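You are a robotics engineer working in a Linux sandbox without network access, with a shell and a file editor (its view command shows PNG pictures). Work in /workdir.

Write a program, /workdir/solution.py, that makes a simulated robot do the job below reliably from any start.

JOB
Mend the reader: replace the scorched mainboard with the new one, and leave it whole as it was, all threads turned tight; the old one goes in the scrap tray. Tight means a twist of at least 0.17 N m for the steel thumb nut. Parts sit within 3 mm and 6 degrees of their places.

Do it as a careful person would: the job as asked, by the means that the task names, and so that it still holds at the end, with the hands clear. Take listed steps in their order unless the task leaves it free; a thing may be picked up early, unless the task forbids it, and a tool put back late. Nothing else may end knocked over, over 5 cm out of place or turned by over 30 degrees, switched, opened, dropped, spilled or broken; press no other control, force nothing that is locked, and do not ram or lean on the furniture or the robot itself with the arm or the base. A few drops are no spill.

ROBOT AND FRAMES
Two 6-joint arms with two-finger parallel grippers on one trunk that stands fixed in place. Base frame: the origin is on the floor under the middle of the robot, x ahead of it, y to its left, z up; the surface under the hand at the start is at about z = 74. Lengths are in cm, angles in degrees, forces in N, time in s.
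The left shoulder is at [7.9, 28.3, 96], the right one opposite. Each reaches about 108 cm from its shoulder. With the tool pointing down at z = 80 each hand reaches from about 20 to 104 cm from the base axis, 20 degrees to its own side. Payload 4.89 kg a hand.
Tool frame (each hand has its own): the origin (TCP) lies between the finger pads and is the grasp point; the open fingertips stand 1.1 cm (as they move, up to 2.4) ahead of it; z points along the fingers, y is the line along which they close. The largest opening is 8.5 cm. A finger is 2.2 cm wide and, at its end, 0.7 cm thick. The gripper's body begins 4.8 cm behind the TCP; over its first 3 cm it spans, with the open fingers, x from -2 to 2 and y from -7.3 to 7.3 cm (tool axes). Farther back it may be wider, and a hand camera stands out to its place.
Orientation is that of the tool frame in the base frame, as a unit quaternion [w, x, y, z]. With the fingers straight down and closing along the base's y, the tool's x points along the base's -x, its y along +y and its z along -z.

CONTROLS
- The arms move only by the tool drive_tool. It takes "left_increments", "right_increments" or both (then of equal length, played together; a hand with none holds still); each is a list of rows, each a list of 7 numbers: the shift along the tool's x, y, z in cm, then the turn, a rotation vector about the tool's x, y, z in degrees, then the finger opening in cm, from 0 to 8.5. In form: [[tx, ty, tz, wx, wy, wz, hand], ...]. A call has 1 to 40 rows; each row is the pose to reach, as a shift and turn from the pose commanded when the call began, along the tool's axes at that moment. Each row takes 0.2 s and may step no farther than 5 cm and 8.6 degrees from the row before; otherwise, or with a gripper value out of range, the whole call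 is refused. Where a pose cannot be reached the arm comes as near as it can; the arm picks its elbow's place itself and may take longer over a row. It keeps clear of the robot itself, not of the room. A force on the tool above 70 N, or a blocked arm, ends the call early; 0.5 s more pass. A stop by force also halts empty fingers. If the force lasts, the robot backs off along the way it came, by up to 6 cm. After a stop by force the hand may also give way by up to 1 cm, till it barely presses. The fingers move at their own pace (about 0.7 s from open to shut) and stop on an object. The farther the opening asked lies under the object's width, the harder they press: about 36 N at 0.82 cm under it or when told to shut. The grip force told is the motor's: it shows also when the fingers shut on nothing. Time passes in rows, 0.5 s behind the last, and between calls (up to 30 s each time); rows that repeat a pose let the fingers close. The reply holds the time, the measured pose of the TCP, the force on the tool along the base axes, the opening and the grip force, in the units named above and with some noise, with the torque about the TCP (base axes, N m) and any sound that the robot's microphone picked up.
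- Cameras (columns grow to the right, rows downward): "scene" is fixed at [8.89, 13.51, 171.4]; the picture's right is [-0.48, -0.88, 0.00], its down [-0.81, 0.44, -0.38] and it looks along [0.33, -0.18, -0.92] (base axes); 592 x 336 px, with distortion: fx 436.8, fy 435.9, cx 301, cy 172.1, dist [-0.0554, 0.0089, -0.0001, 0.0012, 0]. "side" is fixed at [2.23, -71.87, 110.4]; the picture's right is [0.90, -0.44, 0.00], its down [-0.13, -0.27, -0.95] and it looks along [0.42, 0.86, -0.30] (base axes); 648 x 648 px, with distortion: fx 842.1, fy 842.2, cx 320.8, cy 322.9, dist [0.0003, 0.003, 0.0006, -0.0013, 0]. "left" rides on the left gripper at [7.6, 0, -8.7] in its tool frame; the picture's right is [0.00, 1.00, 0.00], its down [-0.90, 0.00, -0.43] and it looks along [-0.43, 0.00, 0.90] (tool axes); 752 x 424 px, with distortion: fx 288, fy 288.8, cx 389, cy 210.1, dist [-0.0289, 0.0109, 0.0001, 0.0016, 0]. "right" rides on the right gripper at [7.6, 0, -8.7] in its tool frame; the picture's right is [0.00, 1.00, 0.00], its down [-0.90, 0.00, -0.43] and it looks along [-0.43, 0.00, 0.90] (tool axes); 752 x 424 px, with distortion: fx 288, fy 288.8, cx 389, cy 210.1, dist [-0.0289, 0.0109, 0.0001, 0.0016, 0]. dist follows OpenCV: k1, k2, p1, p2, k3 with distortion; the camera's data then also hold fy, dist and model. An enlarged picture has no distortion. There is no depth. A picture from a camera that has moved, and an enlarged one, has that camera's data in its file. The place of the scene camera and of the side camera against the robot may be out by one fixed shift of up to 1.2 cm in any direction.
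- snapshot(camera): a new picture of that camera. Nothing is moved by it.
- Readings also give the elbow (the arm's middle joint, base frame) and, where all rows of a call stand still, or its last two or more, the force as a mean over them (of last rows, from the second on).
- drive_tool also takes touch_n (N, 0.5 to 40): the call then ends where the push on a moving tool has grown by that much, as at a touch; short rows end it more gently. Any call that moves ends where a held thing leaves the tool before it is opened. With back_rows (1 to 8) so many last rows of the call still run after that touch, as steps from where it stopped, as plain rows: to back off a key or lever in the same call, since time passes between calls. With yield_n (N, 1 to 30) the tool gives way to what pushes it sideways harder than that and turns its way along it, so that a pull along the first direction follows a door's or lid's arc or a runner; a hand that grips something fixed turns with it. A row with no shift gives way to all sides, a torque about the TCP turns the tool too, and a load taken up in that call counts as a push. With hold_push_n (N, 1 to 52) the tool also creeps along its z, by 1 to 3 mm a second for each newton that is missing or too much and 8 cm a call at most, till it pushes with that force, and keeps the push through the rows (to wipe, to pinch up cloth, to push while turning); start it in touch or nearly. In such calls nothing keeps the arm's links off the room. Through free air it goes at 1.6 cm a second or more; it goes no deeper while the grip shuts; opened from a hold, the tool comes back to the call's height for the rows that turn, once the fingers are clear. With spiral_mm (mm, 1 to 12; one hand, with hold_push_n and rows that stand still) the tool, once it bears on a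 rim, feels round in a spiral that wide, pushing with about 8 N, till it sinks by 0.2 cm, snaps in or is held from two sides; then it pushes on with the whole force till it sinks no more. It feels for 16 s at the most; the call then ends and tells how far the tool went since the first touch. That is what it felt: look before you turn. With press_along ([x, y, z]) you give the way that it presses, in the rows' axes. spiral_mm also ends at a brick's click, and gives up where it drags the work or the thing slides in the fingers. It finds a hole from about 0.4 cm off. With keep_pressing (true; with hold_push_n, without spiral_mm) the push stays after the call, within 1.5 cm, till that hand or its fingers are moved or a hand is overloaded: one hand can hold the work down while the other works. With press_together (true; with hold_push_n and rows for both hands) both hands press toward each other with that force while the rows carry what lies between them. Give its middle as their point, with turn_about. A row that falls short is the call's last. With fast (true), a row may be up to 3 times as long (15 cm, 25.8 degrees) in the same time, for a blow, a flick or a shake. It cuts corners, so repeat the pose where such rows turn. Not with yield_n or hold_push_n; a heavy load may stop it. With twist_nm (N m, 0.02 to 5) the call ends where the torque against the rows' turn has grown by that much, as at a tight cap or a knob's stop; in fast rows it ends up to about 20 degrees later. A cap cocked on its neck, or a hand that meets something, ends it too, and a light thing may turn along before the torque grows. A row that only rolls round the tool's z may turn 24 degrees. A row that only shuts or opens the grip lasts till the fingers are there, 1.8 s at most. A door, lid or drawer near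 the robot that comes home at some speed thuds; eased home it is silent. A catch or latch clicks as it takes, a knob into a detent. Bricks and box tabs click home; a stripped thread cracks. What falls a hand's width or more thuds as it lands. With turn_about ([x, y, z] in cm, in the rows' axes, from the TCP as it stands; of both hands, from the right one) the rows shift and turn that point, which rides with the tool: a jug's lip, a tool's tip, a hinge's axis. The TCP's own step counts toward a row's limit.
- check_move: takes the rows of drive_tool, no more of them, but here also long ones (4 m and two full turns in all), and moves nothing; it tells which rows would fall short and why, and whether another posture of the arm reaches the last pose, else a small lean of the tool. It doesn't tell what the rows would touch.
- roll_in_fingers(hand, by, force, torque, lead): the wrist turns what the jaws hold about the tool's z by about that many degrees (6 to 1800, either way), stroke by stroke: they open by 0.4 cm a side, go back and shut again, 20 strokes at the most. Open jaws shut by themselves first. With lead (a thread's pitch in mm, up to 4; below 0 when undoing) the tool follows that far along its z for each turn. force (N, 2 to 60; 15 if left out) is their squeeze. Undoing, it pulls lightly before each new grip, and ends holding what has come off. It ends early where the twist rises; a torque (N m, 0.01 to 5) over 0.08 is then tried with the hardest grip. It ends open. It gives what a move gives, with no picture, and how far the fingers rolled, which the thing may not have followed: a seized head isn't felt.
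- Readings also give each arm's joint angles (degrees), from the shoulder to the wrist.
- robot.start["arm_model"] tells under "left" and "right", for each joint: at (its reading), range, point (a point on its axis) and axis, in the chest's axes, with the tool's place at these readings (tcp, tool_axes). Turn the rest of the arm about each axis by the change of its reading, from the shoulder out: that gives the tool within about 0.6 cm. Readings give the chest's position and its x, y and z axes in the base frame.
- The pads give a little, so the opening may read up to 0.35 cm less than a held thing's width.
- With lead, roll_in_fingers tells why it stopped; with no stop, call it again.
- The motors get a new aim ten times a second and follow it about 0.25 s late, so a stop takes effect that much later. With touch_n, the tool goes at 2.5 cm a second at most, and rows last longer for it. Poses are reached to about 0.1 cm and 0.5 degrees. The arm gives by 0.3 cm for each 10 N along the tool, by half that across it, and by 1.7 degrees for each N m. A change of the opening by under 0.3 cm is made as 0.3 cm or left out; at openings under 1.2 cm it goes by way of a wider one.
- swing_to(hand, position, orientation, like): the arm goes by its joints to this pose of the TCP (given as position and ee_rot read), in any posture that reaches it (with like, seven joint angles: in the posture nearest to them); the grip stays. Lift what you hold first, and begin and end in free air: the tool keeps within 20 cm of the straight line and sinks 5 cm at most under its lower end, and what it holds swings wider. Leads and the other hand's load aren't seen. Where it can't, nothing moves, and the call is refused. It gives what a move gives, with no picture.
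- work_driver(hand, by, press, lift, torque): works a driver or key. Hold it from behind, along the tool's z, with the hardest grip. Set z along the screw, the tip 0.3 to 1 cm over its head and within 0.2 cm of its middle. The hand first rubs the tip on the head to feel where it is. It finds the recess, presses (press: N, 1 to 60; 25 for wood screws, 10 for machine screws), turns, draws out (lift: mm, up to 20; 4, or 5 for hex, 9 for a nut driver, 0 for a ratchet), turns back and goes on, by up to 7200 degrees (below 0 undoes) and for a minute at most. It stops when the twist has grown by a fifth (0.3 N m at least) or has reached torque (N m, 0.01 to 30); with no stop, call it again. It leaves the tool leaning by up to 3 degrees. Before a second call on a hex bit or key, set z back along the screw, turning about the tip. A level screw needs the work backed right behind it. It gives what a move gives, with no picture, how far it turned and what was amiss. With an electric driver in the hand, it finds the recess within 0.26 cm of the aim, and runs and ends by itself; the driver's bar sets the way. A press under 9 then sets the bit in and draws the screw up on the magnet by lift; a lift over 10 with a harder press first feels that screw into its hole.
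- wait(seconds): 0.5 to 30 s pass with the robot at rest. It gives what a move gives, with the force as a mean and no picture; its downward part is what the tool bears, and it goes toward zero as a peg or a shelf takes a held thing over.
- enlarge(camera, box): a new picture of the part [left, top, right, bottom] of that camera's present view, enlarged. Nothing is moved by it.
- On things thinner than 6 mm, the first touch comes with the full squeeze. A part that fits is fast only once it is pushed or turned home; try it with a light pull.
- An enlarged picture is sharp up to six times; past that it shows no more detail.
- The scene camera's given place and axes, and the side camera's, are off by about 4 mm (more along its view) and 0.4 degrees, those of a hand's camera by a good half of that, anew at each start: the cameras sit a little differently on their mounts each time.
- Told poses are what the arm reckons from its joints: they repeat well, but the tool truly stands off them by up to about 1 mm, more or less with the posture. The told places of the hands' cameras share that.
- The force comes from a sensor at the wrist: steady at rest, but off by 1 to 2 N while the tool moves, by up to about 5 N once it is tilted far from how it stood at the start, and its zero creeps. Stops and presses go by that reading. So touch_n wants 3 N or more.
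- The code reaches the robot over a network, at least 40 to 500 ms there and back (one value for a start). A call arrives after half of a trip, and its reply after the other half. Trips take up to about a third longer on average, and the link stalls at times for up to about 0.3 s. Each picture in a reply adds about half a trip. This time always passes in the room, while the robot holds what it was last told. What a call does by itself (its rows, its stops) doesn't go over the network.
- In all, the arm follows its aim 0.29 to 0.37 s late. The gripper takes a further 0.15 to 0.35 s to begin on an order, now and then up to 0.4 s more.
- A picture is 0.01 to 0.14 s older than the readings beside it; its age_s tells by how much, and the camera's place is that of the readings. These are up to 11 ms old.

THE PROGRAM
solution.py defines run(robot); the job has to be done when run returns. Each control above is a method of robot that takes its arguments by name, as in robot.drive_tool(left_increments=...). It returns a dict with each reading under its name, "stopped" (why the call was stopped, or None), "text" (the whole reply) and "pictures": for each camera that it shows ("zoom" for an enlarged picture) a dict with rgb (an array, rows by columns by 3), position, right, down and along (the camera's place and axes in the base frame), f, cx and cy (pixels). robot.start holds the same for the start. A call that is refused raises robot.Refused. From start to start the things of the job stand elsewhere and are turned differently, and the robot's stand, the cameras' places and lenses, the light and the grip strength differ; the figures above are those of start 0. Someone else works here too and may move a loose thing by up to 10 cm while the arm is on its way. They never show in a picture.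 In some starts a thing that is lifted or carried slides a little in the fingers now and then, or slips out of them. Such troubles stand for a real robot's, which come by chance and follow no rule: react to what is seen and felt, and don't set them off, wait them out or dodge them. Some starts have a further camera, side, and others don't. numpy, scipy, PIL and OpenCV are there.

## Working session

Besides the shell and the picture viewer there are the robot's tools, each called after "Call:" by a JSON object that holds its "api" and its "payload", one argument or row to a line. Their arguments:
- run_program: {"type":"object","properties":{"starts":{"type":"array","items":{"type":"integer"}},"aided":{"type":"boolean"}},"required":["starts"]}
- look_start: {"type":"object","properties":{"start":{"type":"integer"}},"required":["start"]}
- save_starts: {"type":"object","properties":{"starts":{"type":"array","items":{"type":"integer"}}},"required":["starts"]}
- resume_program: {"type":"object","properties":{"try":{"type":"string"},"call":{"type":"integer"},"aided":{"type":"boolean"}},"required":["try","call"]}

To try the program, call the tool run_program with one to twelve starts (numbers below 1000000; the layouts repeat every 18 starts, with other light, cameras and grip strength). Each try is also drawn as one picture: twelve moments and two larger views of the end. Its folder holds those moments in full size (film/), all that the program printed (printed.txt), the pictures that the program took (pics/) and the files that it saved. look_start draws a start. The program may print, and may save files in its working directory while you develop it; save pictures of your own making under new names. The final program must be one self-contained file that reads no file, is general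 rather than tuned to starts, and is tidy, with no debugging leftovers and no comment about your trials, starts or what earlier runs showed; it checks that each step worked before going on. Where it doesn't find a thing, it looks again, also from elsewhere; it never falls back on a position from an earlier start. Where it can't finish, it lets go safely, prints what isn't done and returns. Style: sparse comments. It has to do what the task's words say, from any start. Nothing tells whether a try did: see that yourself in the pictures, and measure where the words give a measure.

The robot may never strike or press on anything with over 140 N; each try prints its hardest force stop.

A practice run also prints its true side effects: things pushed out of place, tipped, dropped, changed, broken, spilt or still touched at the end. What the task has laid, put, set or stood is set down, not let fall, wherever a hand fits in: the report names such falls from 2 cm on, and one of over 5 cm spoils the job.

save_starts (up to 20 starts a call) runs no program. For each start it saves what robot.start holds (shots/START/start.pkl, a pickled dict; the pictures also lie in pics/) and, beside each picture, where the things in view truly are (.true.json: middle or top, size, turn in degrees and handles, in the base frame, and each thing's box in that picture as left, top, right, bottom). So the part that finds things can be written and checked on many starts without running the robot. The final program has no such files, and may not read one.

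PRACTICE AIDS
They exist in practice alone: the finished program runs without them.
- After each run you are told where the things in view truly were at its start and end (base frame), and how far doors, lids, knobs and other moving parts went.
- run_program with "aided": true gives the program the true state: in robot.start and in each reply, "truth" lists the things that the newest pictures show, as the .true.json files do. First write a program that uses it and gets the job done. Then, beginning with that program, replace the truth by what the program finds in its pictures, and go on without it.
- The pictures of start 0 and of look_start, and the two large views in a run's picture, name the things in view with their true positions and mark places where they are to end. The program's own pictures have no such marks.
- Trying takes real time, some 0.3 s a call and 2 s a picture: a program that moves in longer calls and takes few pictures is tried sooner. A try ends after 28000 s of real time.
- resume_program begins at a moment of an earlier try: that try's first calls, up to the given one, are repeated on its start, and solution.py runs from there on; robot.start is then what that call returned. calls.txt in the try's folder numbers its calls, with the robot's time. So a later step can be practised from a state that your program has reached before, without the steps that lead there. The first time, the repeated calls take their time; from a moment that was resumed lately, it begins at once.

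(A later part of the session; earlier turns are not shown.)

```bash
cd /workdir/dev; sed -n 1,380p p4_job.py
```

```text
# ---------------------------------------------------------------- the job

NUT_SEAT, THREAD_TOP, PITCH = 4.0, 4.6, 0.1
TRAY_FLOOR = 0.4
STROKE = 160.0
TIGHT = 0.25
ATTEMPTS = 10
SLACK = 0.55  # how much higher than planned the fingers may take a part

# pose: the one that the part is taken to have; a makeshift grasp only serves to lay the part down anew
Grasp = namedtuple('Grasp', 'tool pose width cost makeshift')


class Grip:
    """How a flat part is taken by its edges.

    tip and lowest: heights of the fingertips' middle and lower corner over the part's underside;
    across: the tool's yaw to the part's; spare and bite: the opening beyond and under its width;
    play: how far the part may be found out of place in the fingers; edge: the height of its edges.
    """

    def __init__(self, width, tip, lowest, across=0, shifts=(0.0,), makeshifts=(), edge=None, spare=1.2, bite=0.85,
                 yaws=(0, 180), leans=(0, 8, -8, 16, -16, 24, -24), play=(2, 0.15, 1, 0.7, 12, 1.5)):
        self.width, self.spare, self.bite, self.edge, self.play = width, spare, bite, edge, play
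        self.open, self.shut, self.makeshifts = width + spare, width - bite, makeshifts
        self.holds = []
        for yaw, lean, shift in product(yaws, leans, shifts + makeshifts):
            rot = pointing_down(across + yaw, lean)
            point = np.array([shift, 0, max(tip, lowest + 1.1 * abs(rot[2, 0]))])
            cost = abs(lean) / 8 + max(0, -lean) / 16 + 0.3 * abs(shift - shifts[0])
            self.holds.append((frame(point - fingertip(width) * rot[:, 2], rot=rot), cost, shift))

    def grasps(self, part):
        """All grasps; for a part that lies aslant also those with the jaws nearer to level."""
        slant = np.degrees(np.arcsin(part.pose[2, 1]))
        for share in (0, 0.4, 0.7, 0.85, 1) if self.edge and part.astray and abs(slant) > 5 else (0,):
            pose, width = part.pose, self.width
            if share:
                width = width * np.cos(np.radians(share * slant)) + self.edge * abs(np.sin(np.radians(share * slant)))
                low_edge = frame((0, -np.sign(slant) * self.width / 2, self.edge), rot=turn([-share * slant, 0, 0]))
                pose = pose @ low_edge @ frame((0, np.sign(slant) * width / 2, -self.edge))
            for tool, cost, shift in self.holds:
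                makeshift = share > 0 or shift in self.makeshifts
                if part.astray or not makeshift:
                    yield Grasp(pose @ tool, pose, width, cost + 2 * makeshift + share, makeshift)


class NutGrip(Grip):
    def grasps(self, nut):
        """For a nut that has fallen over, grasps from which a lean of the hand turns it toward upright."""
        if tilt(nut.pose) < 20:
            yield from (grasp for grasp in super().grasps(nut) if nut.mount is None or tilt(grasp.tool) > 179)
            return
        middle, axis = apply(nut.pose, UP), nut.pose[:3, 2]
        swing = min(tilt(nut.pose), 78) - 22
        bearings = range(0, 360, 15) if tilt(nut.pose) > 160 else [np.degrees(np.arctan2(axis[1], axis[0]))]
        for bearing, (yaw, first, last) in product(bearings, ((180, -22, swing), (0, swing, -22))):
            rot = pointing_down(bearing + yaw, first)
            tool = frame(middle - (fingertip(self.width) - 0.3) * rot[:, 2], rot=rot)
            pose = frame(middle, rot=rot @ pointing_down(0, last).T) @ frame(-1.1 * UP)
            yield Grasp(tool, pose, self.width, first / 50, True)


COVER_GRIP = Grip(4.8, 2.3, 2.2, across=90, spare=1.5, play=(0.15, 2, 1, 12, 0.7, 1.5))
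BAR_GRIP = Grip(2.6, 0.15, 0.1, shifts=(0.0, 2.2, -2.2, 4.2, -4.2), edge=0.8)
BOARD_GRIP = Grip(5.6, -0.3, -0.8, shifts=(0.6,), makeshifts=(-0.3, 1.8, 3.0), edge=0.4, bite=0.6)
NUT_GRIP = NutGrip(2.38, 0.5, 0.15, spare=1.1, yaws=range(0, 360, 15), leans=(0, 12, 24), play=(2, 2, 1, 1e-3, 1e-3, 1e-3))
NUT_TCP = 0.5 + fingertip(2.38)


class Thing:
    """seat: where it goes in the housing; mount: where it sits there now, if it does;
    spot: the place kept for it on the table; astray: it fell, or was not where it had been left."""

    def __init__(self, name, shape, grip=None, side='left', seat=None, mount=None):
        self.name, self.shape, self.grip, self.side = name, shape, grip, side
        self.seat, self.mount = seat, mount
        self.pose, self.spot, self.holder = None, None, None
        self.astray, self.misses = False, []

    @property
    def middle(self):
        return apply(self.pose, UP * self.shape.size[2] / 2)


class Job:
    def __init__(self, robot):
        self.robot = robot
        self.housing = Thing('housing', HOUSING)
        self.tray = Thing('scrap tray', TRAY)
        self.rest = Thing('spare rest', REST)
        self.cover = Thing('cover', COVER, COVER_GRIP, seat=frame(UP * 2.0), mount=frame(UP * 2.0))
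        self.bar = Thing('clamp bar', BAR, BAR_GRIP, seat=frame(UP * 2.7), mount=frame(UP * 2.7))
        self.old = Thing('scorched board', BOARD, BOARD_GRIP, 'right', mount=frame(UP * 1.6))
        self.new = Thing('new board', BOARD, BOARD_GRIP, 'right', seat=frame(UP * 1.6))
        self.nuts = [Thing(f'{name} thumb nut', NUT, NUT_GRIP, seat=frame((x, 0, THREAD_TOP)), mount=frame((x, 0, NUT_SEAT)))
                     for name, x in zip(('first', 'second'), STUDS)]
        self.bench = Bench([self.housing, self.tray, self.rest, self.cover, self.bar, self.old, self.new, *self.nuts])
        self.arms = [Arm(robot, side, self.bench) for side in ('left', 'right')]

    # ------------------------------------------------------------ finding things

    def overview(self):
        picture = self.robot.snapshot(camera='scene')['pictures']['scene']
        return View(picture, white_balance(picture['rgb']), screens=self.bench.screens())

    def survey(self):
        self.bench.leaflet = None
        scenes = [self.overview()]
        self.bench.lay_out(scenes)
        for arm in self.arms:
            arm.rest()
        self.bench.leaflet = None
        scenes.append(self.overview())
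        self.bench.lay_out(scenes + [arm.look() for arm in self.arms])
        for view in scenes:
            view.screens = self.bench.screens()
        for thing, height in ((self.cover, 2.0), (self.tray, 0.0), (self.new, REST.face)):
            places = [place for view in scenes for place in search(view, thing.shape, (68, 0), (44, 42), TABLE + height, 1)]
            thing.pose = max(places, key=lambda place: place[1])[0]
        self.rest.pose = levelled(self.new.pose, TABLE)
        self.place_reader(self.cover.pose)

    def place_reader(self, pose):
        self.housing.pose = levelled(pose, TABLE)
        for thing in self.bench.things:
            if thing.mount is not None:
                thing.pose = self.housing.pose @ thing.mount

    def stray_nut(self, arm, nut, foot):
        """Look at the nut from two sides, and find it on whatever turns out to lie under it."""
        views = []
        while len(views) < 2:
            if views:
                arm.go_and_see(NUT, frame(foot), pointing_down(tool_yaw(arm.pose) - 100 * np.sign(arm.wrist_angle(arm.pose))))
            views.append(arm.look(foot + NUT.corners * [2, 2, 1]))
            views[-1].screens += self.bench.screens(nut)
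            for _ in range(3):
                pose = fallen_nut(views, foot)
                if pose is None:
                    return None
                middle, supposed = apply(pose, UP), foot[2]
                on_stud = min(apart(pose, self.housing.pose @ other.seat) for other in self.nuts) < 0.7
                floor = TABLE + (nut.seat if nut.mount is None else nut.mount)[2, 3] if on_stud else self.bench.ground(middle, nut)
                foot = views[-1].along_ray(middle, middle[2] + floor - supposed) * [1, 1, 0] + UP * floor
                if abs(floor - supposed) < 0.05:
                    break
        return level_pose(views[-1], NUT, pose) if tilt(pose) < 1 else pose

    def measure(self, arm, thing, guess, anyhow=False):
        """The thing's pose from an enlarged picture, or None if it is not about where it was guessed."""
        if thing.shape is NUT and anyhow:
            return self.stray_nut(arm, thing, guess[:3, 3])
        margin = 1.3 if anyhow else 1.1
        view = arm.look(apply(guess, thing.shape.corners * [margin, margin, 1]))
        if thing.shape is NUT or thing.grip is None:
            return level_pose(view, thing.shape, guess)
        pose = lying_pose(view, thing.shape, guess, anyhow)
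        if pose is not None and thing.shape is BOARD and is_scorched(view, pose) != (thing is self.old):
            return None
        return pose

    def wider_views(self, arm):
        home = arm.pose
        yield arm.look(), 14
        for way in ((0, 0), (-10, 0), (0, 12), (0, -12), (10, 0)):
            pose = arm.pulled_in(shifted(home, (*way, 0 if arm.load else 12)))
            if arm.room(pose) > 2:
                arm.travel(pose)
                yield arm.look(), 26
            if way == (0, 0):
                yield self.overview(), 30
        arm.rest()
        yield self.overview(), 44

    def guesses(self, arm, thing):
        last = thing.pose
        yield last
        thing.astray = thing.grip is not None
        heights = [TABLE] if thing.grip is None else [TABLE, TABLE + 2.0, TABLE + 4.0]
        tried = []
        for view, radius in self.wider_views(arm):
            if thing.shape is NUT:
                view.screens += self.bench.screens(thing)
            places = [place for z in heights for place in search(view, thing.shape, last[:3, 3], radius, z)]
            places = [(pose, score - apart(pose, last) / 200) for pose, score in places
                      if score > 0.33 and self.bench.could_bear(thing, pose)]
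            for pose, _ in sorted(places, key=lambda place: -place[1])[:3]:
                turns = np.round(wrap(heading(last) - heading(pose)) / thing.shape.period)
                pose = pose @ frame(yaw=turns * thing.shape.period)
                if sum(apart(pose, earlier) < 2 for earlier in tried) < 2:
                    tried.append(pose)
                    yield pose

    def find(self, arm, thing, rot):
        """Look at the thing where it was last seen, and failing that farther and farther around."""
        if thing.shape is NUT and tilt(thing.pose) > 1:
            thing.pose = frame(apply(thing.pose, UP) - UP)
        last = thing.pose
        for guess in self.guesses(arm, thing):
            turned = turn(UP * (heading(guess) - heading(last))) @ rot
            if not arm.go_and_see(thing.shape, guess, turned):
                continue
            pose = self.measure(arm, thing, guess, thing.astray)
            if pose is not None:
                thing.pose, thing.astray = pose, thing.astray and thing.mount is None
                return
        raise Trouble(f'the {thing.name} was not found')

    def calibrate(self, arm, thing):
        views = []
        for wrist, aside, higher in ((90, 0, 0), (0, 4, 0), (0, -4, 7), (-90, 0, 0)):
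            rot = arm.with_wrist_at(frame(thing.pose[:3, 3], rot=DOWN), wrist)[:3, :3]
            if arm.go_and_see(thing.shape, shifted(thing.pose, rot[:, 1] * aside + UP * higher), rot):
                views.append(arm.look(apply(thing.pose, thing.shape.corners * [1.1, 1.1, 1])))
        height = 0.0 if thing.seat is None else thing.seat[2, 3]
        mount, pose, share = fit_mount(views, thing.shape, levelled(thing.pose, TABLE + height))
        if len(views) < 3 or share < 0.55:
            raise Trouble(f'the {arm.side} camera could not be checked against the {thing.name}')
        arm.mount, arm.calibrated, thing.pose = mount, True, pose

    def find_reader(self, arm, rot):
        outside = self.housing if self.cover.mount is None else self.cover
        self.find(arm, outside, rot)
        if not arm.calibrated:
            self.calibrate(arm, outside)
        pose = outside.pose
        if outside is self.cover and abs(pose[2, 3] - TABLE - self.cover.seat[2, 3]) > 1.5:
            self.cover.mount, self.cover.astray = None, True
            return
        self.place_reader(pose)
        outside.pose = pose

    def orient_boards(self, arm):
        """The yellow key in the housing tells which way round the boards go."""
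        view = arm.look(apply(self.housing.pose, HOUSING.corners))
        key = plane_grid((-2.8, 1.7), (0.6, 0.3), 0.15, 2.6)
        yaw = max((0, 180), key=lambda a: view.classes_at(apply(self.housing.pose @ frame(yaw=a), key))['yellow'].mean())
        self.new.seat = self.old.mount = frame(UP * self.new.seat[2, 3], yaw)
        self.place_reader(self.housing.pose)

    def locate(self, arm, part, rot):
        if not arm.calibrated or part.mount is not None:
            self.find_reader(arm, rot)
        if part.mount is not None:
            if part is self.cover:
                return
            if part is self.old:
                self.orient_boards(arm)
            pose = self.measure(arm, part, part.pose)
            if pose is not None:
                part.pose = pose
                return
        self.find(arm, part, rot)
        if part.mount is not None and apart(part.pose, self.housing.pose @ part.mount) > 1.0:
            part.mount, part.astray = None, True
        if part is self.new and not part.astray and abs(part.pose[2, 3] - TABLE - REST.face) < 0.2:
            self.rest.pose = levelled(part.pose, TABLE)

    def gauge(self, arm):
        """Measure how the load lies in the fingers, against another background if need be."""
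        part, way = arm.load, -np.sign(arm.wrist_angle(arm.pose))
        for turned in (0, 40, 40):
            if turned:
                arm.travel(arm.with_wrist_at(arm.pose, arm.wrist_angle(arm.pose) + way * turned))
            view = arm.look(apply(arm.pose @ arm.hold, part.shape.corners * [1.15, 1.15, 1]), at_load=True)
            for reach in (0.3, 0.9, 1.5):
                pose, share = refine([view], part.shape, view.tool @ arm.hold, part.grip.play, reach)
                if share > 0.6:
                    arm.hold = inverse(view.tool) @ pose
                    return
        raise Trouble(f'the {part.name} could not be made out in the fingers')

    # ------------------------------------------------------------ choosing grips and places

    def sinking(self, part, tool, width, margin):
        """How far the hand would stand in the table or in other things."""
        points = apply(tool, hand_points(width, width + part.grip.spare))
        return max(0.0, (self.bench.ground(points, part, margin) - points[:, 2]).max() + 0.08)

    def over_floor(self, part, tool, width):
        return raised(tool, min(self.sinking(part, tool, width, 0.1), SLACK))

    def crowding(self, part, tool, width):
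        hard, near = (self.sinking(part, tool, width, margin) for margin in (0.1, 0.5))
        return 2 * min(hard, SLACK) + 20 * np.sqrt(max(0.0, hard - SLACK)) + min(near - hard, 1.5)

    def strain(self, arm, pose, tool):
        """What speaks against holding a part in this pose and lifting it from there."""
        high = raised(tool, max(0.0, TABLE + 6.8 - pose[2, 3]))
        wrist_range = WRIST_RANGE - 10 - 60 * (1 + tool[2, 2])
        return (10 * max(0, arm.stretch(high) - REACH + 0.1) + 2 * max(0, 3 - min(arm.room(tool), arm.room(high)))
                + max(0, abs(arm.wrist_angle(tool)) - wrist_range))

    def best_goal(self, arm, part, hold, goals, start):
        """The least awkward of the goals for this hold, and its cost."""
        if part.shape is NUT:
            goals = [goal @ frame(yaw=yaw) for goal in goals for yaw in range(0, 360, 30)]
        tools = [goal @ inverse(hold) for goal in goals]
        costs = [self.strain(arm, goal, tool) + abs(arm.wrist_angle(tool) - arm.wrist_angle(start)) / 200
                 + max(0.0, self.crowding(part, tool, part.grip.width) - 2 * SLACK) for goal, tool in zip(goals, tools)]
        return goals[int(np.argmin(costs))], min(costs)

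    def choose(self, part, goals, arms):
        """The arm and the grasp that suit the part's place and one of its goals best."""
        options = []
        for grasp in part.grip.grasps(part):
            tip = grasp.tool @ frame(UP * 2)
            misses = sum(np.linalg.norm(miss[:3, 3] - tip[:3, 3]) < 0.8 and abs(miss[:3, 1] @ tip[:3, 1]) > 0.997
                         for miss in part.misses)
            cost = grasp.cost + 6 * misses + self.crowding(part, grasp.tool, grasp.width)
            options += [(cost + 2.5 * (arm.side != part.side) + self.strain(arm, grasp.pose, grasp.tool)
                         + abs(arm.wrist_angle(grasp.tool) - arm.wrist_angle(arm.pose)) / 300, arm, grasp) for arm in arms]
        best = np.inf, None, None
        for cost, arm, grasp in sorted(options, key=lambda option: option[0]):
            if cost < best[0] and goals and not grasp.makeshift:
                cost += self.best_goal(arm, part, inverse(grasp.tool) @ grasp.pose, goals, grasp.tool)[1]
            if cost < best[0]:
                best = cost, arm, grasp
        return best[1:]

    def free_spot(self, part, yaw):
        arm = part.holder or self.choose(part, [], self.arms)[0]
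        hold = arm.hold if part.holder and part.shape is not NUT else inverse(part.grip.holds[0][0])
        cells, room = self.bench.cells, self.bench.elbow_room(part, yaw)
        way = cells - self.housing.pose[:3, 3]
        merit = np.minimum(room, 9) - 0.1 * np.linalg.norm(way, axis=-1) - 2.5 * (way[..., 1] * arm.sign < 0)
        merit -= 0.6 * np.maximum(cells[..., 1] - WALL + 27, 0)
        merit -= 0.4 * np.maximum(np.linalg.norm(cells - arm.shoulder, axis=-1) - REACH - 3, 0)
        behind = apply(inverse(self.bench.leaflet), cells)[..., 1] > 4
        merit[(room < 2) | behind | (cells[..., 0] < 30) | (cells[..., 1] < -28)] = -np.inf
        for index in np.argsort(-merit, axis=None)[:np.isfinite(merit).sum()]:
            spot = frame(cells.reshape(-1, 3)[index], yaw)
            tools = [raised(pose, 2) @ inverse(hold) for pose in both_ways(spot)]
            if all(30 < arm.stretch(tool) < REACH - 4 and arm.room(tool) > 5 for tool in tools):
                return spot
        return None

    def reserve_spot(self, part):
        """Find the part a place on the table; if room is short, take one that was kept for another."""
        for _ in range(2):
            for turned in (0, 90, 45, -45):
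                part.spot = self.free_spot(part, heading(part.pose) + turned)
                if part.spot is not None:
                    return
            for other in self.bench.things:
                other.spot = None
        raise Trouble(f'there is no free place for the {part.name}')

    def parking_pose(self, arm):
        part = arm.load
        part.pose = arm.pose @ arm.hold
        if part.spot is None or self.best_goal(arm, part, arm.hold, both_ways(part.spot), arm.pose)[1] > 3:
            self.reserve_spot(part)
        return self.best_goal(arm, part, arm.hold, both_ways(part.spot), arm.pose)[0]

    # ------------------------------------------------------------ taking and laying down

    def look_at(self, part, goals):
        arm, grasp = self.choose(part, goals(), self.arms)
        for other in self.arms:
            if other is not arm:
                other.rest()
        arm.opening = arm.free_opening = part.grip.open
        self.locate(arm, part, pointing_down(tool_yaw(grasp.tool)))
        return arm

    def reach_round(self, arm, part, goals):
        """Bring the open fingers down round the part, with a last look just above it."""
        grasp = self.choose(part, goals(), [arm])[1]
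        if arm.stretch(grasp.tool) > REACH + 0.3 or arm.room(grasp.tool) < -1:
            raise Trouble(f'the {part.name} is out of reach')
        arm.opening = arm.free_opening = grasp.width + part.grip.spare
        jaws = grasp.tool[:3, 1]
        height = part.shape.size[2] + 3.2 - (grasp.tool[2, 3] - grasp.pose[2, 3]) + 5 * abs(jaws[2])
        above = (max(height, 1.8) + 2 * grasp.makeshift) * (UP - jaws[2] * jaws)
        hover = shifted(grasp.tool, above)
        arm.travel(hover)
```

```bash
cd /workdir/dev; sed -n 380,700p p4_job.py
```

```text
        arm.travel(hover)
        blocked = arm.pose[2, 3] > hover[2, 3] + 0.3 and arm.feel(hover, 0.45, 5)
        if not blocked and not grasp.makeshift:
            pose = self.measure(arm, part, part.pose)
            if pose is None or apart(pose, part.pose) > 1.0:
                raise Trouble(f'the {part.name} is no longer where it was')
            grasp = grasp._replace(tool=pose @ inverse(part.pose) @ grasp.tool, pose=pose)
            part.pose = pose
        if not blocked:
            tool = self.over_floor(part, grasp.tool, grasp.width)
            arm.align(shifted(tool, above))
            blocked = arm.feel(tool, 0.25, 5) and arm.pose[2, 3] > grasp.tool[2, 3] + SLACK
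        if blocked:
            part.misses.append(grasp.tool @ frame(UP * 2))
            raise Trouble(f'the fingers met something on the way to the {part.name}')
        return grasp

    def draw_out(self, arm, part, way):
        """Slide a part that the fingers cannot get round into the open, with their tips on top of it."""
        top = part.middle + UP * part.shape.size[2] / 2 + 0.3 * way
        rots = [pointing_down(yaw, lean) for lean in (0, 20) for yaw in range(0, 360, 15)]
        tool = min((frame(top - fingertip(0) * rot[:, 2], rot=rot) for rot in rots),
                   key=lambda tool: self.crowding(part, tool, 0) + self.strain(arm, part.pose, tool))
        arm.opening = arm.free_opening = 0.0
        arm.travel(tool)
        arm.feel(raised(tool, -1.0), 0.3, 4)
        arm.follow(arm.course(arm.pose, shifted(arm.pose, 2.5 * way), 0.2), **arm.press_options(5))
        part.pose, part.misses = shifted(part.pose, 2 * way), []
        raise Trouble(f'the {part.name} had to be drawn into the open')

    def pick(self, arm, part, goals):
        way = self.bench.way_out(part) if part.astray else None
        if way is not None:
            grasp = self.choose(part, goals(), [arm])[1]
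            if len(part.misses) > 2 or self.sinking(part, grasp.tool, grasp.width, 0.1) > SLACK + 0.2:
                self.draw_out(arm, part, way)
        grasp = self.reach_round(arm, part, goals)
        if part.shape is NUT and part.mount is not None:
            self.unscrew(arm, part)
            grasp = grasp._replace(pose=part.pose)
        else:
            arm.set_fingers(grasp.width - part.grip.bite)
            if not arm.grips(grasp.width, part.grip.width):
                part.misses.append(grasp.tool @ frame(UP * 2))
                raise Trouble(f'the fingers did not get hold of the {part.name}')
        mount, part.mount, part.holder, part.astray = part.mount, None, arm, grasp.makeshift
        arm.load, arm.hold = part, inverse(arm.pose) @ grasp.pose
        if arm.feel(arm.lifted(arm.pose), 0.4, 7):
            arm.let_go()
            part.mount = part.seat if part.shape is NUT else mount
            part.misses.append(grasp.tool @ frame(UP * 2))
            raise Trouble(f'the {part.name} did not come away')

    def release(self, arm):
        opening = arm.load.grip.open
        arm.let_go()
        arm.set_fingers(opening)
        arm.travel(arm.pose)

    def set_down(self, arm, goal):
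        part = arm.load
        tool = self.over_floor(part, goal @ inverse(arm.hold), part.grip.width)
        doubt = 2.5 if part.astray else 0.8
        arm.travel(tool)
        if arm.room(tool) < 0 or arm.feel(raised(tool, doubt), 0.35, 5) or not arm.feel(raised(tool, -doubt), 0.12, 4):
            self.bench.free &= part.shape.distance(goal, self.bench.cells) > 0
            part.spot = None
            raise Trouble(f'the {part.name} did not meet a level place')
        self.release(arm)
        part.pose = goal

    def park(self, part):
        def put(arm):
            goal = self.parking_pose(arm)
            arm.go_and_see(part.shape, goal, (goal @ inverse(arm.hold))[:3, :3])
            self.gauge(arm)
            self.bench.note_free_table(arm.look())
            if (~self.bench.free[part.shape.distance(goal, self.bench.cells) < 1.0]).sum() > 2:
                part.spot = None
                raise Trouble(f'the place for the {part.name} is not free')
            self.set_down(arm, goal)
            return True

        def done():
            room = min(other.shape.distance(other.pose, apply(part.pose, part.shape.corners)).min()
                       for other in self.bench.others(part))
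            return part.mount is None and part.pose[2, 3] < TABLE + 0.3 and tilt(part.pose) < 2 and room > 3

        self.transfer(part, list, put, done)
        part.spot = None

    def scrap(self, part):
        def goals():
            return both_ways(levelled(self.tray.pose, TABLE + TRAY_FLOOR) @ frame(yaw=90))

        def put(arm):
            goal, _ = self.best_goal(arm, part, arm.hold, goals(), arm.pose)
            self.find(arm, self.tray, (goal @ inverse(arm.hold))[:3, :3])
            self.gauge(arm)
            self.set_down(arm, self.best_goal(arm, part, arm.hold, goals(), arm.pose)[0])

        def done():
            inside = abs(apply(inverse(self.tray.pose) @ part.pose, BOARD.corners)) < (7.6, 5.4, 1.5)
            return inside.all() and (not part.astray or len(part.misses) > 2)

        self.transfer(part, goals, put, done)

    def fit(self, part):
        def goals():
            return [self.housing.pose @ part.seat]

        def tool_at_seat(arm):
            return self.best_goal(arm, part, arm.hold, goals(), arm.pose)[0] @ inverse(arm.hold)

        def put(arm):
            self.find_reader(arm, tool_at_seat(arm)[:3, :3])
            self.gauge(arm)
            self.insert(arm, tool_at_seat(arm))

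        def done():
            off = inverse(goals()[0]) @ part.pose
            if part.shape is NUT:
                return part.mount is not None and apart(off, np.eye(4)) < 0.3
            return (apart(off, np.eye(4)) < 0.25 and abs(off[2, 3]) < 0.2
                    and tilt(off) < 1.6 and abs(heading(off)) < 4)

        self.transfer(part, goals, put, done)
        part.mount = part.seat

    def insert(self, arm, tool):
        part = arm.load
        if arm.stretch(arm.lifted(tool)) > REACH + 0.3:
            raise Trouble(f'the reader is out of reach with the {part.name}')
        arm.travel(tool)
        arm.align(arm.lifted(tool))
        if not arm.feel(raised(tool, -0.7), 0.15, 5):
            raise Trouble(f'the {part.name} did not meet its seat')
        for radius in (0.08, 0.16, 0.26):
            if arm.pose[2, 3] > tool[2, 3] + 0.26:
                self.wiggle(arm, radius)
        if arm.pose[2, 3] > tool[2, 3] + 0.3:
            raise Trouble(f'the {part.name} did not go down into its place')
        self.release(arm)
        part.mount, part.pose = part.seat, self.housing.pose @ part.seat

    def wiggle(self, arm, radius):
        level = levelled(frame(arm.pose[:3, 3]), arm.pose[2, 3])
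        angles = np.linspace(0, 4 * np.pi, 25)[1:]
        size = np.minimum(np.sin(angles / 4) * 2, 1)
        poses = [shifted(level, radius * s * np.array([np.cos(a), np.sin(a), 0]))
                 @ frame(yaw=5 * radius * s * np.sin(1.5 * a)) @ frame(rot=arm.pose[:3, :3]) for a, s in zip(angles, size)]
        arm.follow(poses, **arm.press_options(8))

    def withdraw(self):
        for arm in self.arms:
            if not arm.load and arm.opening < arm.free_opening:
                arm.set_fingers(arm.free_opening)
            arm.travel(arm.pose)

    def lay_aside(self, arm):
        part = arm.load
        part.astray = True
        self.set_down(arm, self.parking_pose(arm))
        part.spot = None

    def persist(self, step):
        """Repeat a step till it tells that it is done."""
        troubles = 0
        for _ in range(3 * ATTEMPTS):
            try:
                if troubles:
                    self.withdraw()
                if step(troubles):
                    return
            except Trouble as trouble:
                troubles += 1
                if troubles == ATTEMPTS:
                    raise Failure(trouble)
                print(f'Trying again: {trouble}.')
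        raise Failure('the part did not stay where it was put')

    def transfer(self, part, goals, put, done):
        def step(troubles):
            if part.holder and (part.astray or troubles % 3 == 2):
                self.lay_aside(part.holder)
            if not part.holder:
                arm = self.look_at(part, goals)
                if done():
                    return True
                self.pick(arm, part, goals)
            return not part.astray and put(part.holder)

        self.persist(step)
        part.astray, part.misses = False, []

    # ------------------------------------------------------------ the thumb nuts

    def regrip(self, arm, nut, wrist):
        """Open, roll to this wrist angle and shut again on the nut."""
        angle = arm.wrist_angle(arm.pose) - wrist
        sink = arm.pose[2, 3] - (TABLE + nut.mount[2, 3] + NUT_TCP)
        count = int(abs(angle) / 23.5) + 1
        shares = [0] + [k / count for k in range(1, count + 1)] + [1, 1]
        rows = [[0, 0, sink * share, 0, 0, angle * share, NUT_GRIP.open] for share in shares]
        rows[-1][6] = arm.opening = NUT_GRIP.shut
        arm.drive(rows)
        if not arm.grips(NUT_GRIP.width, NUT_GRIP.width):
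            raise Trouble(f'the fingers did not get hold of the {nut.name}')

    @staticmethod
    def note_turn(nut, angle):
        """Keep count of where the nut stands on its thread."""
        height = np.clip(nut.mount[2, 3] - PITCH * angle / 360, NUT_SEAT, THREAD_TOP)
        nut.mount = frame((*nut.seat[:2, 3], height))

    def unscrew(self, arm, nut):
        self.regrip(arm, nut, -STROKE)
        arm.roll(-35, 2.5, **arm.press_options(10))
        for _ in range(11):
            self.regrip(arm, nut, -STROKE)
            arm.roll(-2 * STROKE, 23.5, -PITCH * 2 * STROKE / 360)
            self.note_turn(nut, -2 * STROKE)
            if nut.mount[2, 3] > THREAD_TOP - 0.1 and not arm.feel(raised(arm.pose, 0.5), 0.1, 3):
                nut.pose = frame(arm.pose[:3, 3] - UP * NUT_TCP)
                return
        raise Trouble(f'the {nut.name} did not come off')

    def turn_tight(self, arm, nut):
        """Turn in small steps and read the twist at rest, bearing down so that the housing stays put."""
        arm.set_fingers(NUT_GRIP.open)
        slack = arm.twist
        self.regrip(arm, nut, arm.wrist_angle(arm.pose) % 90)
        twists = [0.0]
        while len(twists) < 25 and arm.pose[2, 3] > TABLE + nut.mount[2, 3] + NUT_TCP - 0.35:
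            arm.roll(2, 2, GIVE * (np.clip(60 * twists[-1], 3, 10) - arm.push))
            twists.append(arm.twist - slack)
            if min(twists[-2:]) > TIGHT:
                return True
        return np.sort(twists)[-3:].min() > TIGHT - 0.04

    def screw_down(self, arm, nut):
        """Tell whether the nut became tight within the turns that its thread has."""
        for _ in range(11):
            self.regrip(arm, nut, STROKE)
            step = 23.5 if nut.mount[2, 3] > NUT_SEAT + 0.2 else 9.0
            met = arm.roll(2 * STROKE, step, twist_nm=0.1, **arm.press_options(4))
            self.note_turn(nut, STROKE - arm.wrist_angle(arm.pose))
            if met and self.turn_tight(arm, nut):
                return nut.mount[2, 3] < NUT_SEAT + 0.2
        return False

    def fasten(self, nut):
        def goals():
            return [nut.pose]

        def step(troubles):
            if nut.mount is None:
                self.fit(nut)
            arm = self.look_at(nut, goals)
            if nut.mount is None:
                return False
            self.reach_round(arm, nut, goals)
            tight = self.screw_down(arm, nut)
            self.withdraw()
            if not tight:
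                self.park(nut)
                raise Trouble(f'the {nut.name} did not run down its thread to the cover')
            return True

        self.persist(step)

    # ------------------------------------------------------------ the whole

    def prepare(self):
        def step(troubles):
            self.survey()
            for part in (self.cover, self.bar, *self.nuts):
                self.reserve_spot(part)
            return True

        self.persist(step)

    def steps(self):
        taken_off = (*self.nuts, self.cover, self.bar)
        return ([('find the parts', self.prepare)]
                + [(f'take off the {part.name}', partial(self.park, part)) for part in taken_off]
                + [('put the scorched board in the scrap tray', partial(self.scrap, self.old))]
                + [(f'fit the {part.name}', partial(self.fit, part)) for part in (self.new, self.bar, self.cover)]
                + [(f'screw the {nut.name} tight', partial(self.fasten, nut)) for nut in self.nuts])

    def stand_clear(self):
        for arm in self.arms:
            for _ in range(3):
                try:
                    self.withdraw()
                    if arm.load:
                        self.lay_aside(arm)
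                    arm.rest()
                    break
                except Trouble as trouble:
                    print(f'While clearing the {arm.side} hand: {trouble}.')


def run(robot):
    job = Job(robot)
    steps = job.steps()
    try:
        while steps:
            steps[0][1]()
            steps.pop(0)
        print('The reader is mended: new board in, both nuts tight, the old board in the scrap tray.')
    except Failure as failure:
        print(f'Stopped, as {failure}. Not done: ' + '; '.join(name for name, _ in steps) + '.')
    job.stand_clear()
```

```bash
cd /workdir/dev; cat dbg.py build.py ed.py kl.py; ls; ls ../runs 2>/dev/null | tail -30
```

```text
# ================================================================ DEBUG (not in the final build)
import pickle as _pk, time as _time, os as _os
_N = {'calls': 0, 'clock': 0.0, 'pic': 0}
_LOG = open('log.txt', 'w')
def _log(*a):
    print('[%4d %6.1f]' % (_N['calls'], _N['clock']), *a, file=_LOG, flush=True)
def _ps(p):
    return 'None' if p is None else '(%.2f %.2f %.2f y%.1f t%.1f)' % (*p[:3, 3], heading(p), tilt(p))
class _Robot:
    def __init__(s, r): s.r, s.start, s.Refused = r, r.start, r.Refused
    def __getattr__(s, n):
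        f = getattr(s.r, n)
        def g(**k):
            out = f(**k); _N['calls'] += 1; _N['clock'] = out.get('clock', _N['clock']); _N['last'] = out
            return out
        return g
_drive = Arm.drive
def _d(self, rows, **o):
    try:
        return _drive(self, rows, **o)
    finally:
        r = _N.get('last', {})
        extra = [l for l in r.get('text', '').split('\n') if not l.startswith(('left', 'right', 'chest', 'clock', 'stop'))]
        _log('   ', self.side[0], len(rows), {k: v for k, v in o.items() if k != 'press_along'} or '', self.pose[:3, 3].round(2), 'w%.0f t%.1f' % (self.wrist_angle(self.pose), 180 - tilt(self.pose)), 'gap', self.gap, self.squeeze,
             'F', r.get(self.side + '_force'), 'T', r.get(self.side + '_torque'), (r.get('stopped') or '')[:90], extra or '')
Arm.drive = _d
_refine = refine
def refine(views, shape, guess, freedom=LEVEL, reach=0.9):
    pose, share = _refine(views, shape, guess, freedom, reach)
    if not _N.get('quiet'): _log('      refine', 'level' if freedom is LEVEL else 'loose' if freedom is LOOSE else 'held', reach, _ps(pose), '%.2f' % share)
    _N['fit'] = (views[0], shape, pose)
    return pose, share
def _draw(tag, view, shape, pose):
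    im = np.clip(view.rgb, 0, 255).astype('u1').copy()
    m = trace(view, shape, pose, 0.08)
    if shape is NUT and tilt(pose) > 1:
        cv2.arrowedLine(im, *[tuple(int(c) for c in p) for p in view.project(apply(pose, [UP, 3 * UP]))], (255, 0, 255), 2)
    elif len(m):
        for p, e, w, s in zip(view.project(apply(pose, m[:, :3])), misfit(view, m, pose), m[:, 8], m[:, 7]):
            cv2.circle(im, (int(p[0] * 16), int(p[1] * 16)), 20, (0, 255, 0) if abs(e) < max(0.045, 1 / s) and w > 0.4 else (255, 0, 0), -1, cv2.LINE_AA, 4)
    cv2.imwrite('v%04d_%s.jpg' % (_N['calls'], tag), im[..., ::-1])
_look = Arm.look
def _l(self, points=None, at_load=False):
    v = _look(self, points, at_load)
    _N['view'] = v
    return v
Arm.look = _l
def _keep(tag, view, guess, mount):
    d = dict(view.__dict__); d['rgb'] = cv2.imencode('.jpg', np.clip(view.rgb, 0, 255).astype('u1'), [1, 97])[1]
    _pk.dump((d, guess), open('k%04d_%s.pkl' % (_N['calls'], tag), 'wb'))
def _wrapm(name, before=None, after=None):
    f = getattr(Job, name)
    def g(self, *a, **k):
        _log(name, *[getattr(x, 'name', getattr(x, 'side', '')) for x in a])
        if before: before(self, *a)
        try:
            out = f(self, *a, **k)
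        except Trouble as t:
            _log('TROUBLE in', name, t)
            if name == 'gauge': _draw('gaugefail', *_N['fit'])
            raise
        if after: after(self, out, *a)
        return out
    setattr(Job, name, g)
def _am(self, out, arm, thing, guess, anyhow=False):
    _log('   ->', thing.name, _ps(out), 'from', _ps(guess), 'anyhow' * anyhow)
    tag = thing.name.split()[-1] + 'A' * anyhow
    _draw(tag + ('' if out is not None else '_none'), _N['view'], thing.shape, out if out is not None else guess); _keep(tag, _N['view'], guess, arm.mount)
_wrapm('measure', after=_am)
def _bg(self, arm): _N['hold'] = arm.hold
def _ag(self, out, arm):
    d = inverse(_N['hold']) @ arm.hold
    _log('   -> hold change', d[:3, 3].round(2), rotvec(d[:3, :3]).round(1)); _draw('held', *_N['fit']); _keep('held' + arm.load.name.split()[-1], _N['view'], _N['view'].tool @ _N['hold'], arm.mount)
_wrapm('gauge', _bg, _ag)
_wrapm('calibrate', after=lambda s, o, arm, t: _log('   -> mount', arm.mount.round(3), _ps(t.pose)))
_wrapm('survey', after=lambda s, o: _log('   ->', 'leaflet', _ps(s.bench.leaflet), *[(t.name, _ps(t.pose)) for t in (s.cover, s.tray, s.new)]))
def _ar(s, o, p):
    _log('   ->', _ps(p.spot)); cv2.imwrite('free.png', cv2.resize(s.bench.free[::-1, ::-1].astype('u1') * 255, None, fx=4, fy=4, interpolation=0))
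_wrapm('reserve_spot', after=_ar)
_wrapm('choose', after=lambda s, o, p, *a: _log('   ->', o[0].side, 'MAKESHIFT' * o[1].makeshift, o[1].tool[:3, 3].round(2), 'w%.0f t%.0f' % (o[0].wrist_angle(o[1].tool), 180 - tilt(o[1].tool)), 'width %.2f cost %.1f crowd %.1f sink %.2f stretch %.1f room %.1f' % (o[1].width, o[1].cost, s.crowding(p, o[1].tool, o[1].width), s.sinking(p, o[1].tool, o[1].width, 0.1), o[0].stretch(o[1].tool), o[0].room(o[1].tool))))
_wrapm('insert', before=lambda s, arm, tool: _log('   -> tool', tool[:3, 3].round(2)))
for _n in ('find', 'reach_round', 'pick', 'draw_out', 'set_down', 'wiggle', 'unscrew', 'screw_down', 'turn_tight', 'lay_aside', 'withdraw', 'orient_boards', 'park', 'scrap', 'fit', 'fasten'):
    _wrapm(_n)
_search = search
def search(view, shape, centre, radius, z, count=3):
    out = _search(view, shape, centre, radius, z, count)
    _log('      search', radius, z, *['%s %.2f' % (_ps(p), s) for p, s in out])
    return out
def _state(job):
    return dict(things=[{k: v for k, v in t.__dict__.items() if k in ('pose', 'spot', 'seat', 'mount')} for t in job.bench.things],
                arms=[{k: v for k, v in a.__dict__.items() if k in ('mount', 'calibrated', 'gain', 'opening', 'free_opening')} for a in job.arms],
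                leaflet=job.bench.leaflet, free=job.bench.free, outline=job.bench.outline, pictures=job.robot.start['pictures'])
_steps = Job.steps
_ARMED = {'rows': None, 'left': 0}
def _arm_drop(s, arm, part, goals):
    _ARMED['rows'] = None
    if FORCE and part.astray and not _N.get('forced') and s.bench.way_out(part) is not None:
        _N['forced'] = True; part.misses = [np.eye(4)] * 3
    if _ARMED['left'] > 0 and not part.astray:
        _ARMED['left'] -= 1; _ARMED['rows'] = int(_N['rng'].integers(6, 50))
_wrapm('pick', before=_arm_drop)
_d0 = Arm.drive
def _dd(self, rows, **o):
    if self.load and _ARMED['rows'] is not None and not self.load.astray and 'hold_push_n' not in o:
        k = _ARMED['rows']; _ARMED['rows'] -= len(rows)
        if k < len(rows):
            _ARMED['rows'] = None; print('DROP', self.load.name, 'call', _N['calls']); _log('DROP', self.load.name, k, 'of', len(rows))
            rows = [[*r[:6], self.gap + 0.4 if i >= k else r[6]] for i, r in enumerate(rows[:k + 8])]
            rows += [rows[-1]] * min(3, 40 - len(rows))
    return _d0(self, rows, **o)
Arm.drive = _dd
def _s(self):
    out = []
    for i, (name, f) in enumerate(_steps(self)):
        def g(i=i, name=name, f=f):
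            if i:
                self.arms[0].read(self.robot.wait(seconds=0.5))
                _pk.dump(_state(self), open('state%d.pkl' % i, 'wb'))
            _log('=====', i, name); print('step', i, name, 'call', _N['calls'], 'clock', _N['clock'])
            _ARMED.update(left=DROPS * (i in DROPSTEPS), rows=None)
            f()
        out.append((name, g))
    if RESUME:
        st = _pk.load(open(RESUME[0] + '/state%d.pkl' % RESUME[1], 'rb'))
        for t, d in zip(self.bench.things, st['things']): t.__dict__.update(d)
        for a, d in zip(self.arms, st['arms']): a.__dict__.update(d)
        self.bench.leaflet, self.bench.free, self.bench.outline = st['leaflet'], st['free'], st['outline']
        out = out[RESUME[1]:]
    return out[:STOP]
Job.steps = _s
_run = run
def run(robot):
    r = _Robot(robot); _N['rng'] = np.random.default_rng(int(abs(robot.start['pictures']['scene']['position'][0]) * 1000) + SEED if not RESUME else SEED)
    if RESUME:
        r.start = dict(robot.start); r.start['pictures'] = _pk.load(open(RESUME[0] + '/state%d.pkl' % RESUME[1], 'rb'))['pictures']
    _run(r)
    print('calls', _N['calls'], 'clock', _N['clock'], 'cpu %.0f' % _time.process_time())
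import sys
parts=''.join(open('/workdir/dev/%s.py'%n).read() for n in ('p0_head','p1_vision','p2_parts','p3_arm','p4_job'))
a=sys.argv[1:]
if a and a[0]=='final': open('/workdir/solution.py','w').write(parts)
else:
    o=dict(x.split('=') for x in a)
    res=(('/workdir/runs/'+o['run'],int(o['step'])) if 'run' in o else None)
    open('/workdir/solution.py','w').write(parts+'\nRESUME=%r\nSTOP=%s\nDROPS=%s\nDROPSTEPS=%s\nSEED=%s\nFORCE=%s\n'%(res,o.get('stop','None'),o.get('drops',0),o.get('dropsteps','range(11)'),o.get('seed',0),o.get('force',0))+open('/workdir/dev/dbg.py').read())
class F:
    def __init__(s,n): s.n='/workdir/dev/'+n+'.py'; s.s=open(s.n).read()
    def rep(s,a,b):
        assert s.s.count(a)==1,(s.s.count(a),a)
        s.s=s.s.replace(a,b); open(s.n,'w').write(s.s); return s
    def between(s,a,b,new):
        i=s.s.index(a); j=s.s.index(b,i); s.s=s.s[:i]+new+s.s[j:]; open(s.n,'w').write(s.s); return s
import pickle,sys,glob
exec(''.join(open('/workdir/dev/%s.py'%n).read() for n in ('p0_head','p1_vision','p2_parts','p3_arm','p4_job')))
def kload(f):
    d,g=pickle.load(open(f,'rb'))
    v=View.__new__(View); v.__dict__.update(d); v.rgb=cv2.imdecode(d['rgb'],1).astype(np.float32)
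    return v,g
def ps(p): return 'None' if p is None else '(%.2f %.2f %.2f y%.1f t%.1f)' % (*p[:3, 3], heading(p), tilt(p))
def draw(view,shape,pose,r=20):
    im=np.clip(view.rgb,0,255).astype('u1').copy(); m=trace(view,shape,pose,0.08)
    for p,e,w,s in zip(view.project(apply(pose,m[:,:3])),misfit(view,m,pose),m[:,8],m[:,7]):
        cv2.circle(im,(int(p[0]*16),int(p[1]*16)),r,(0,255,0) if abs(e)<max(0.045,1/s) and w>0.4 else (255,0,0),-1,cv2.LINE_AA,4)
    return im
build.py
bundle.py
d008.pkl
d010.pkl
dbg.py
dbgmock.py
dl.npy
e.py
e1.py
e10.py
e11.py
e12.py
e2.py
e3.py
e4.py
e5.py
e6.py
e7.py
e8.py
e9.py
ed.py
exp1.py
exp2.py
geo.py
kl.py
lib0.py
m1.txt
m2.txt
mock.py
mount0.npy
p0_head.py
p1_vision.py
p2_parts.py
p3_arm.py
p4_job.py
rec.py
rect.py
t1.py
t10.py
t11.py
t12.py
t13.py
t14.py
t15.py
t16.py
t17.py
t2.py
t3.py
t4.py
t5.py
t6.py
t7.py
t8.py
t9.py
truth.py
vt.py
020_start66
020_start69
020_start70
020_start71
021_start63
021_start69
021_start70
021_start72
021_start73
021_start74
021_start75
021_start76
021_start77
021_start78
021_start79
021_start80
022_start72
023_start72
024_start1000
024_start1001
024_start1002
024_start1003
024_start1004
024_start1005
024_start1006
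024_start1007
024_start1008
024_start1009
024_start1010
024_start1011
```

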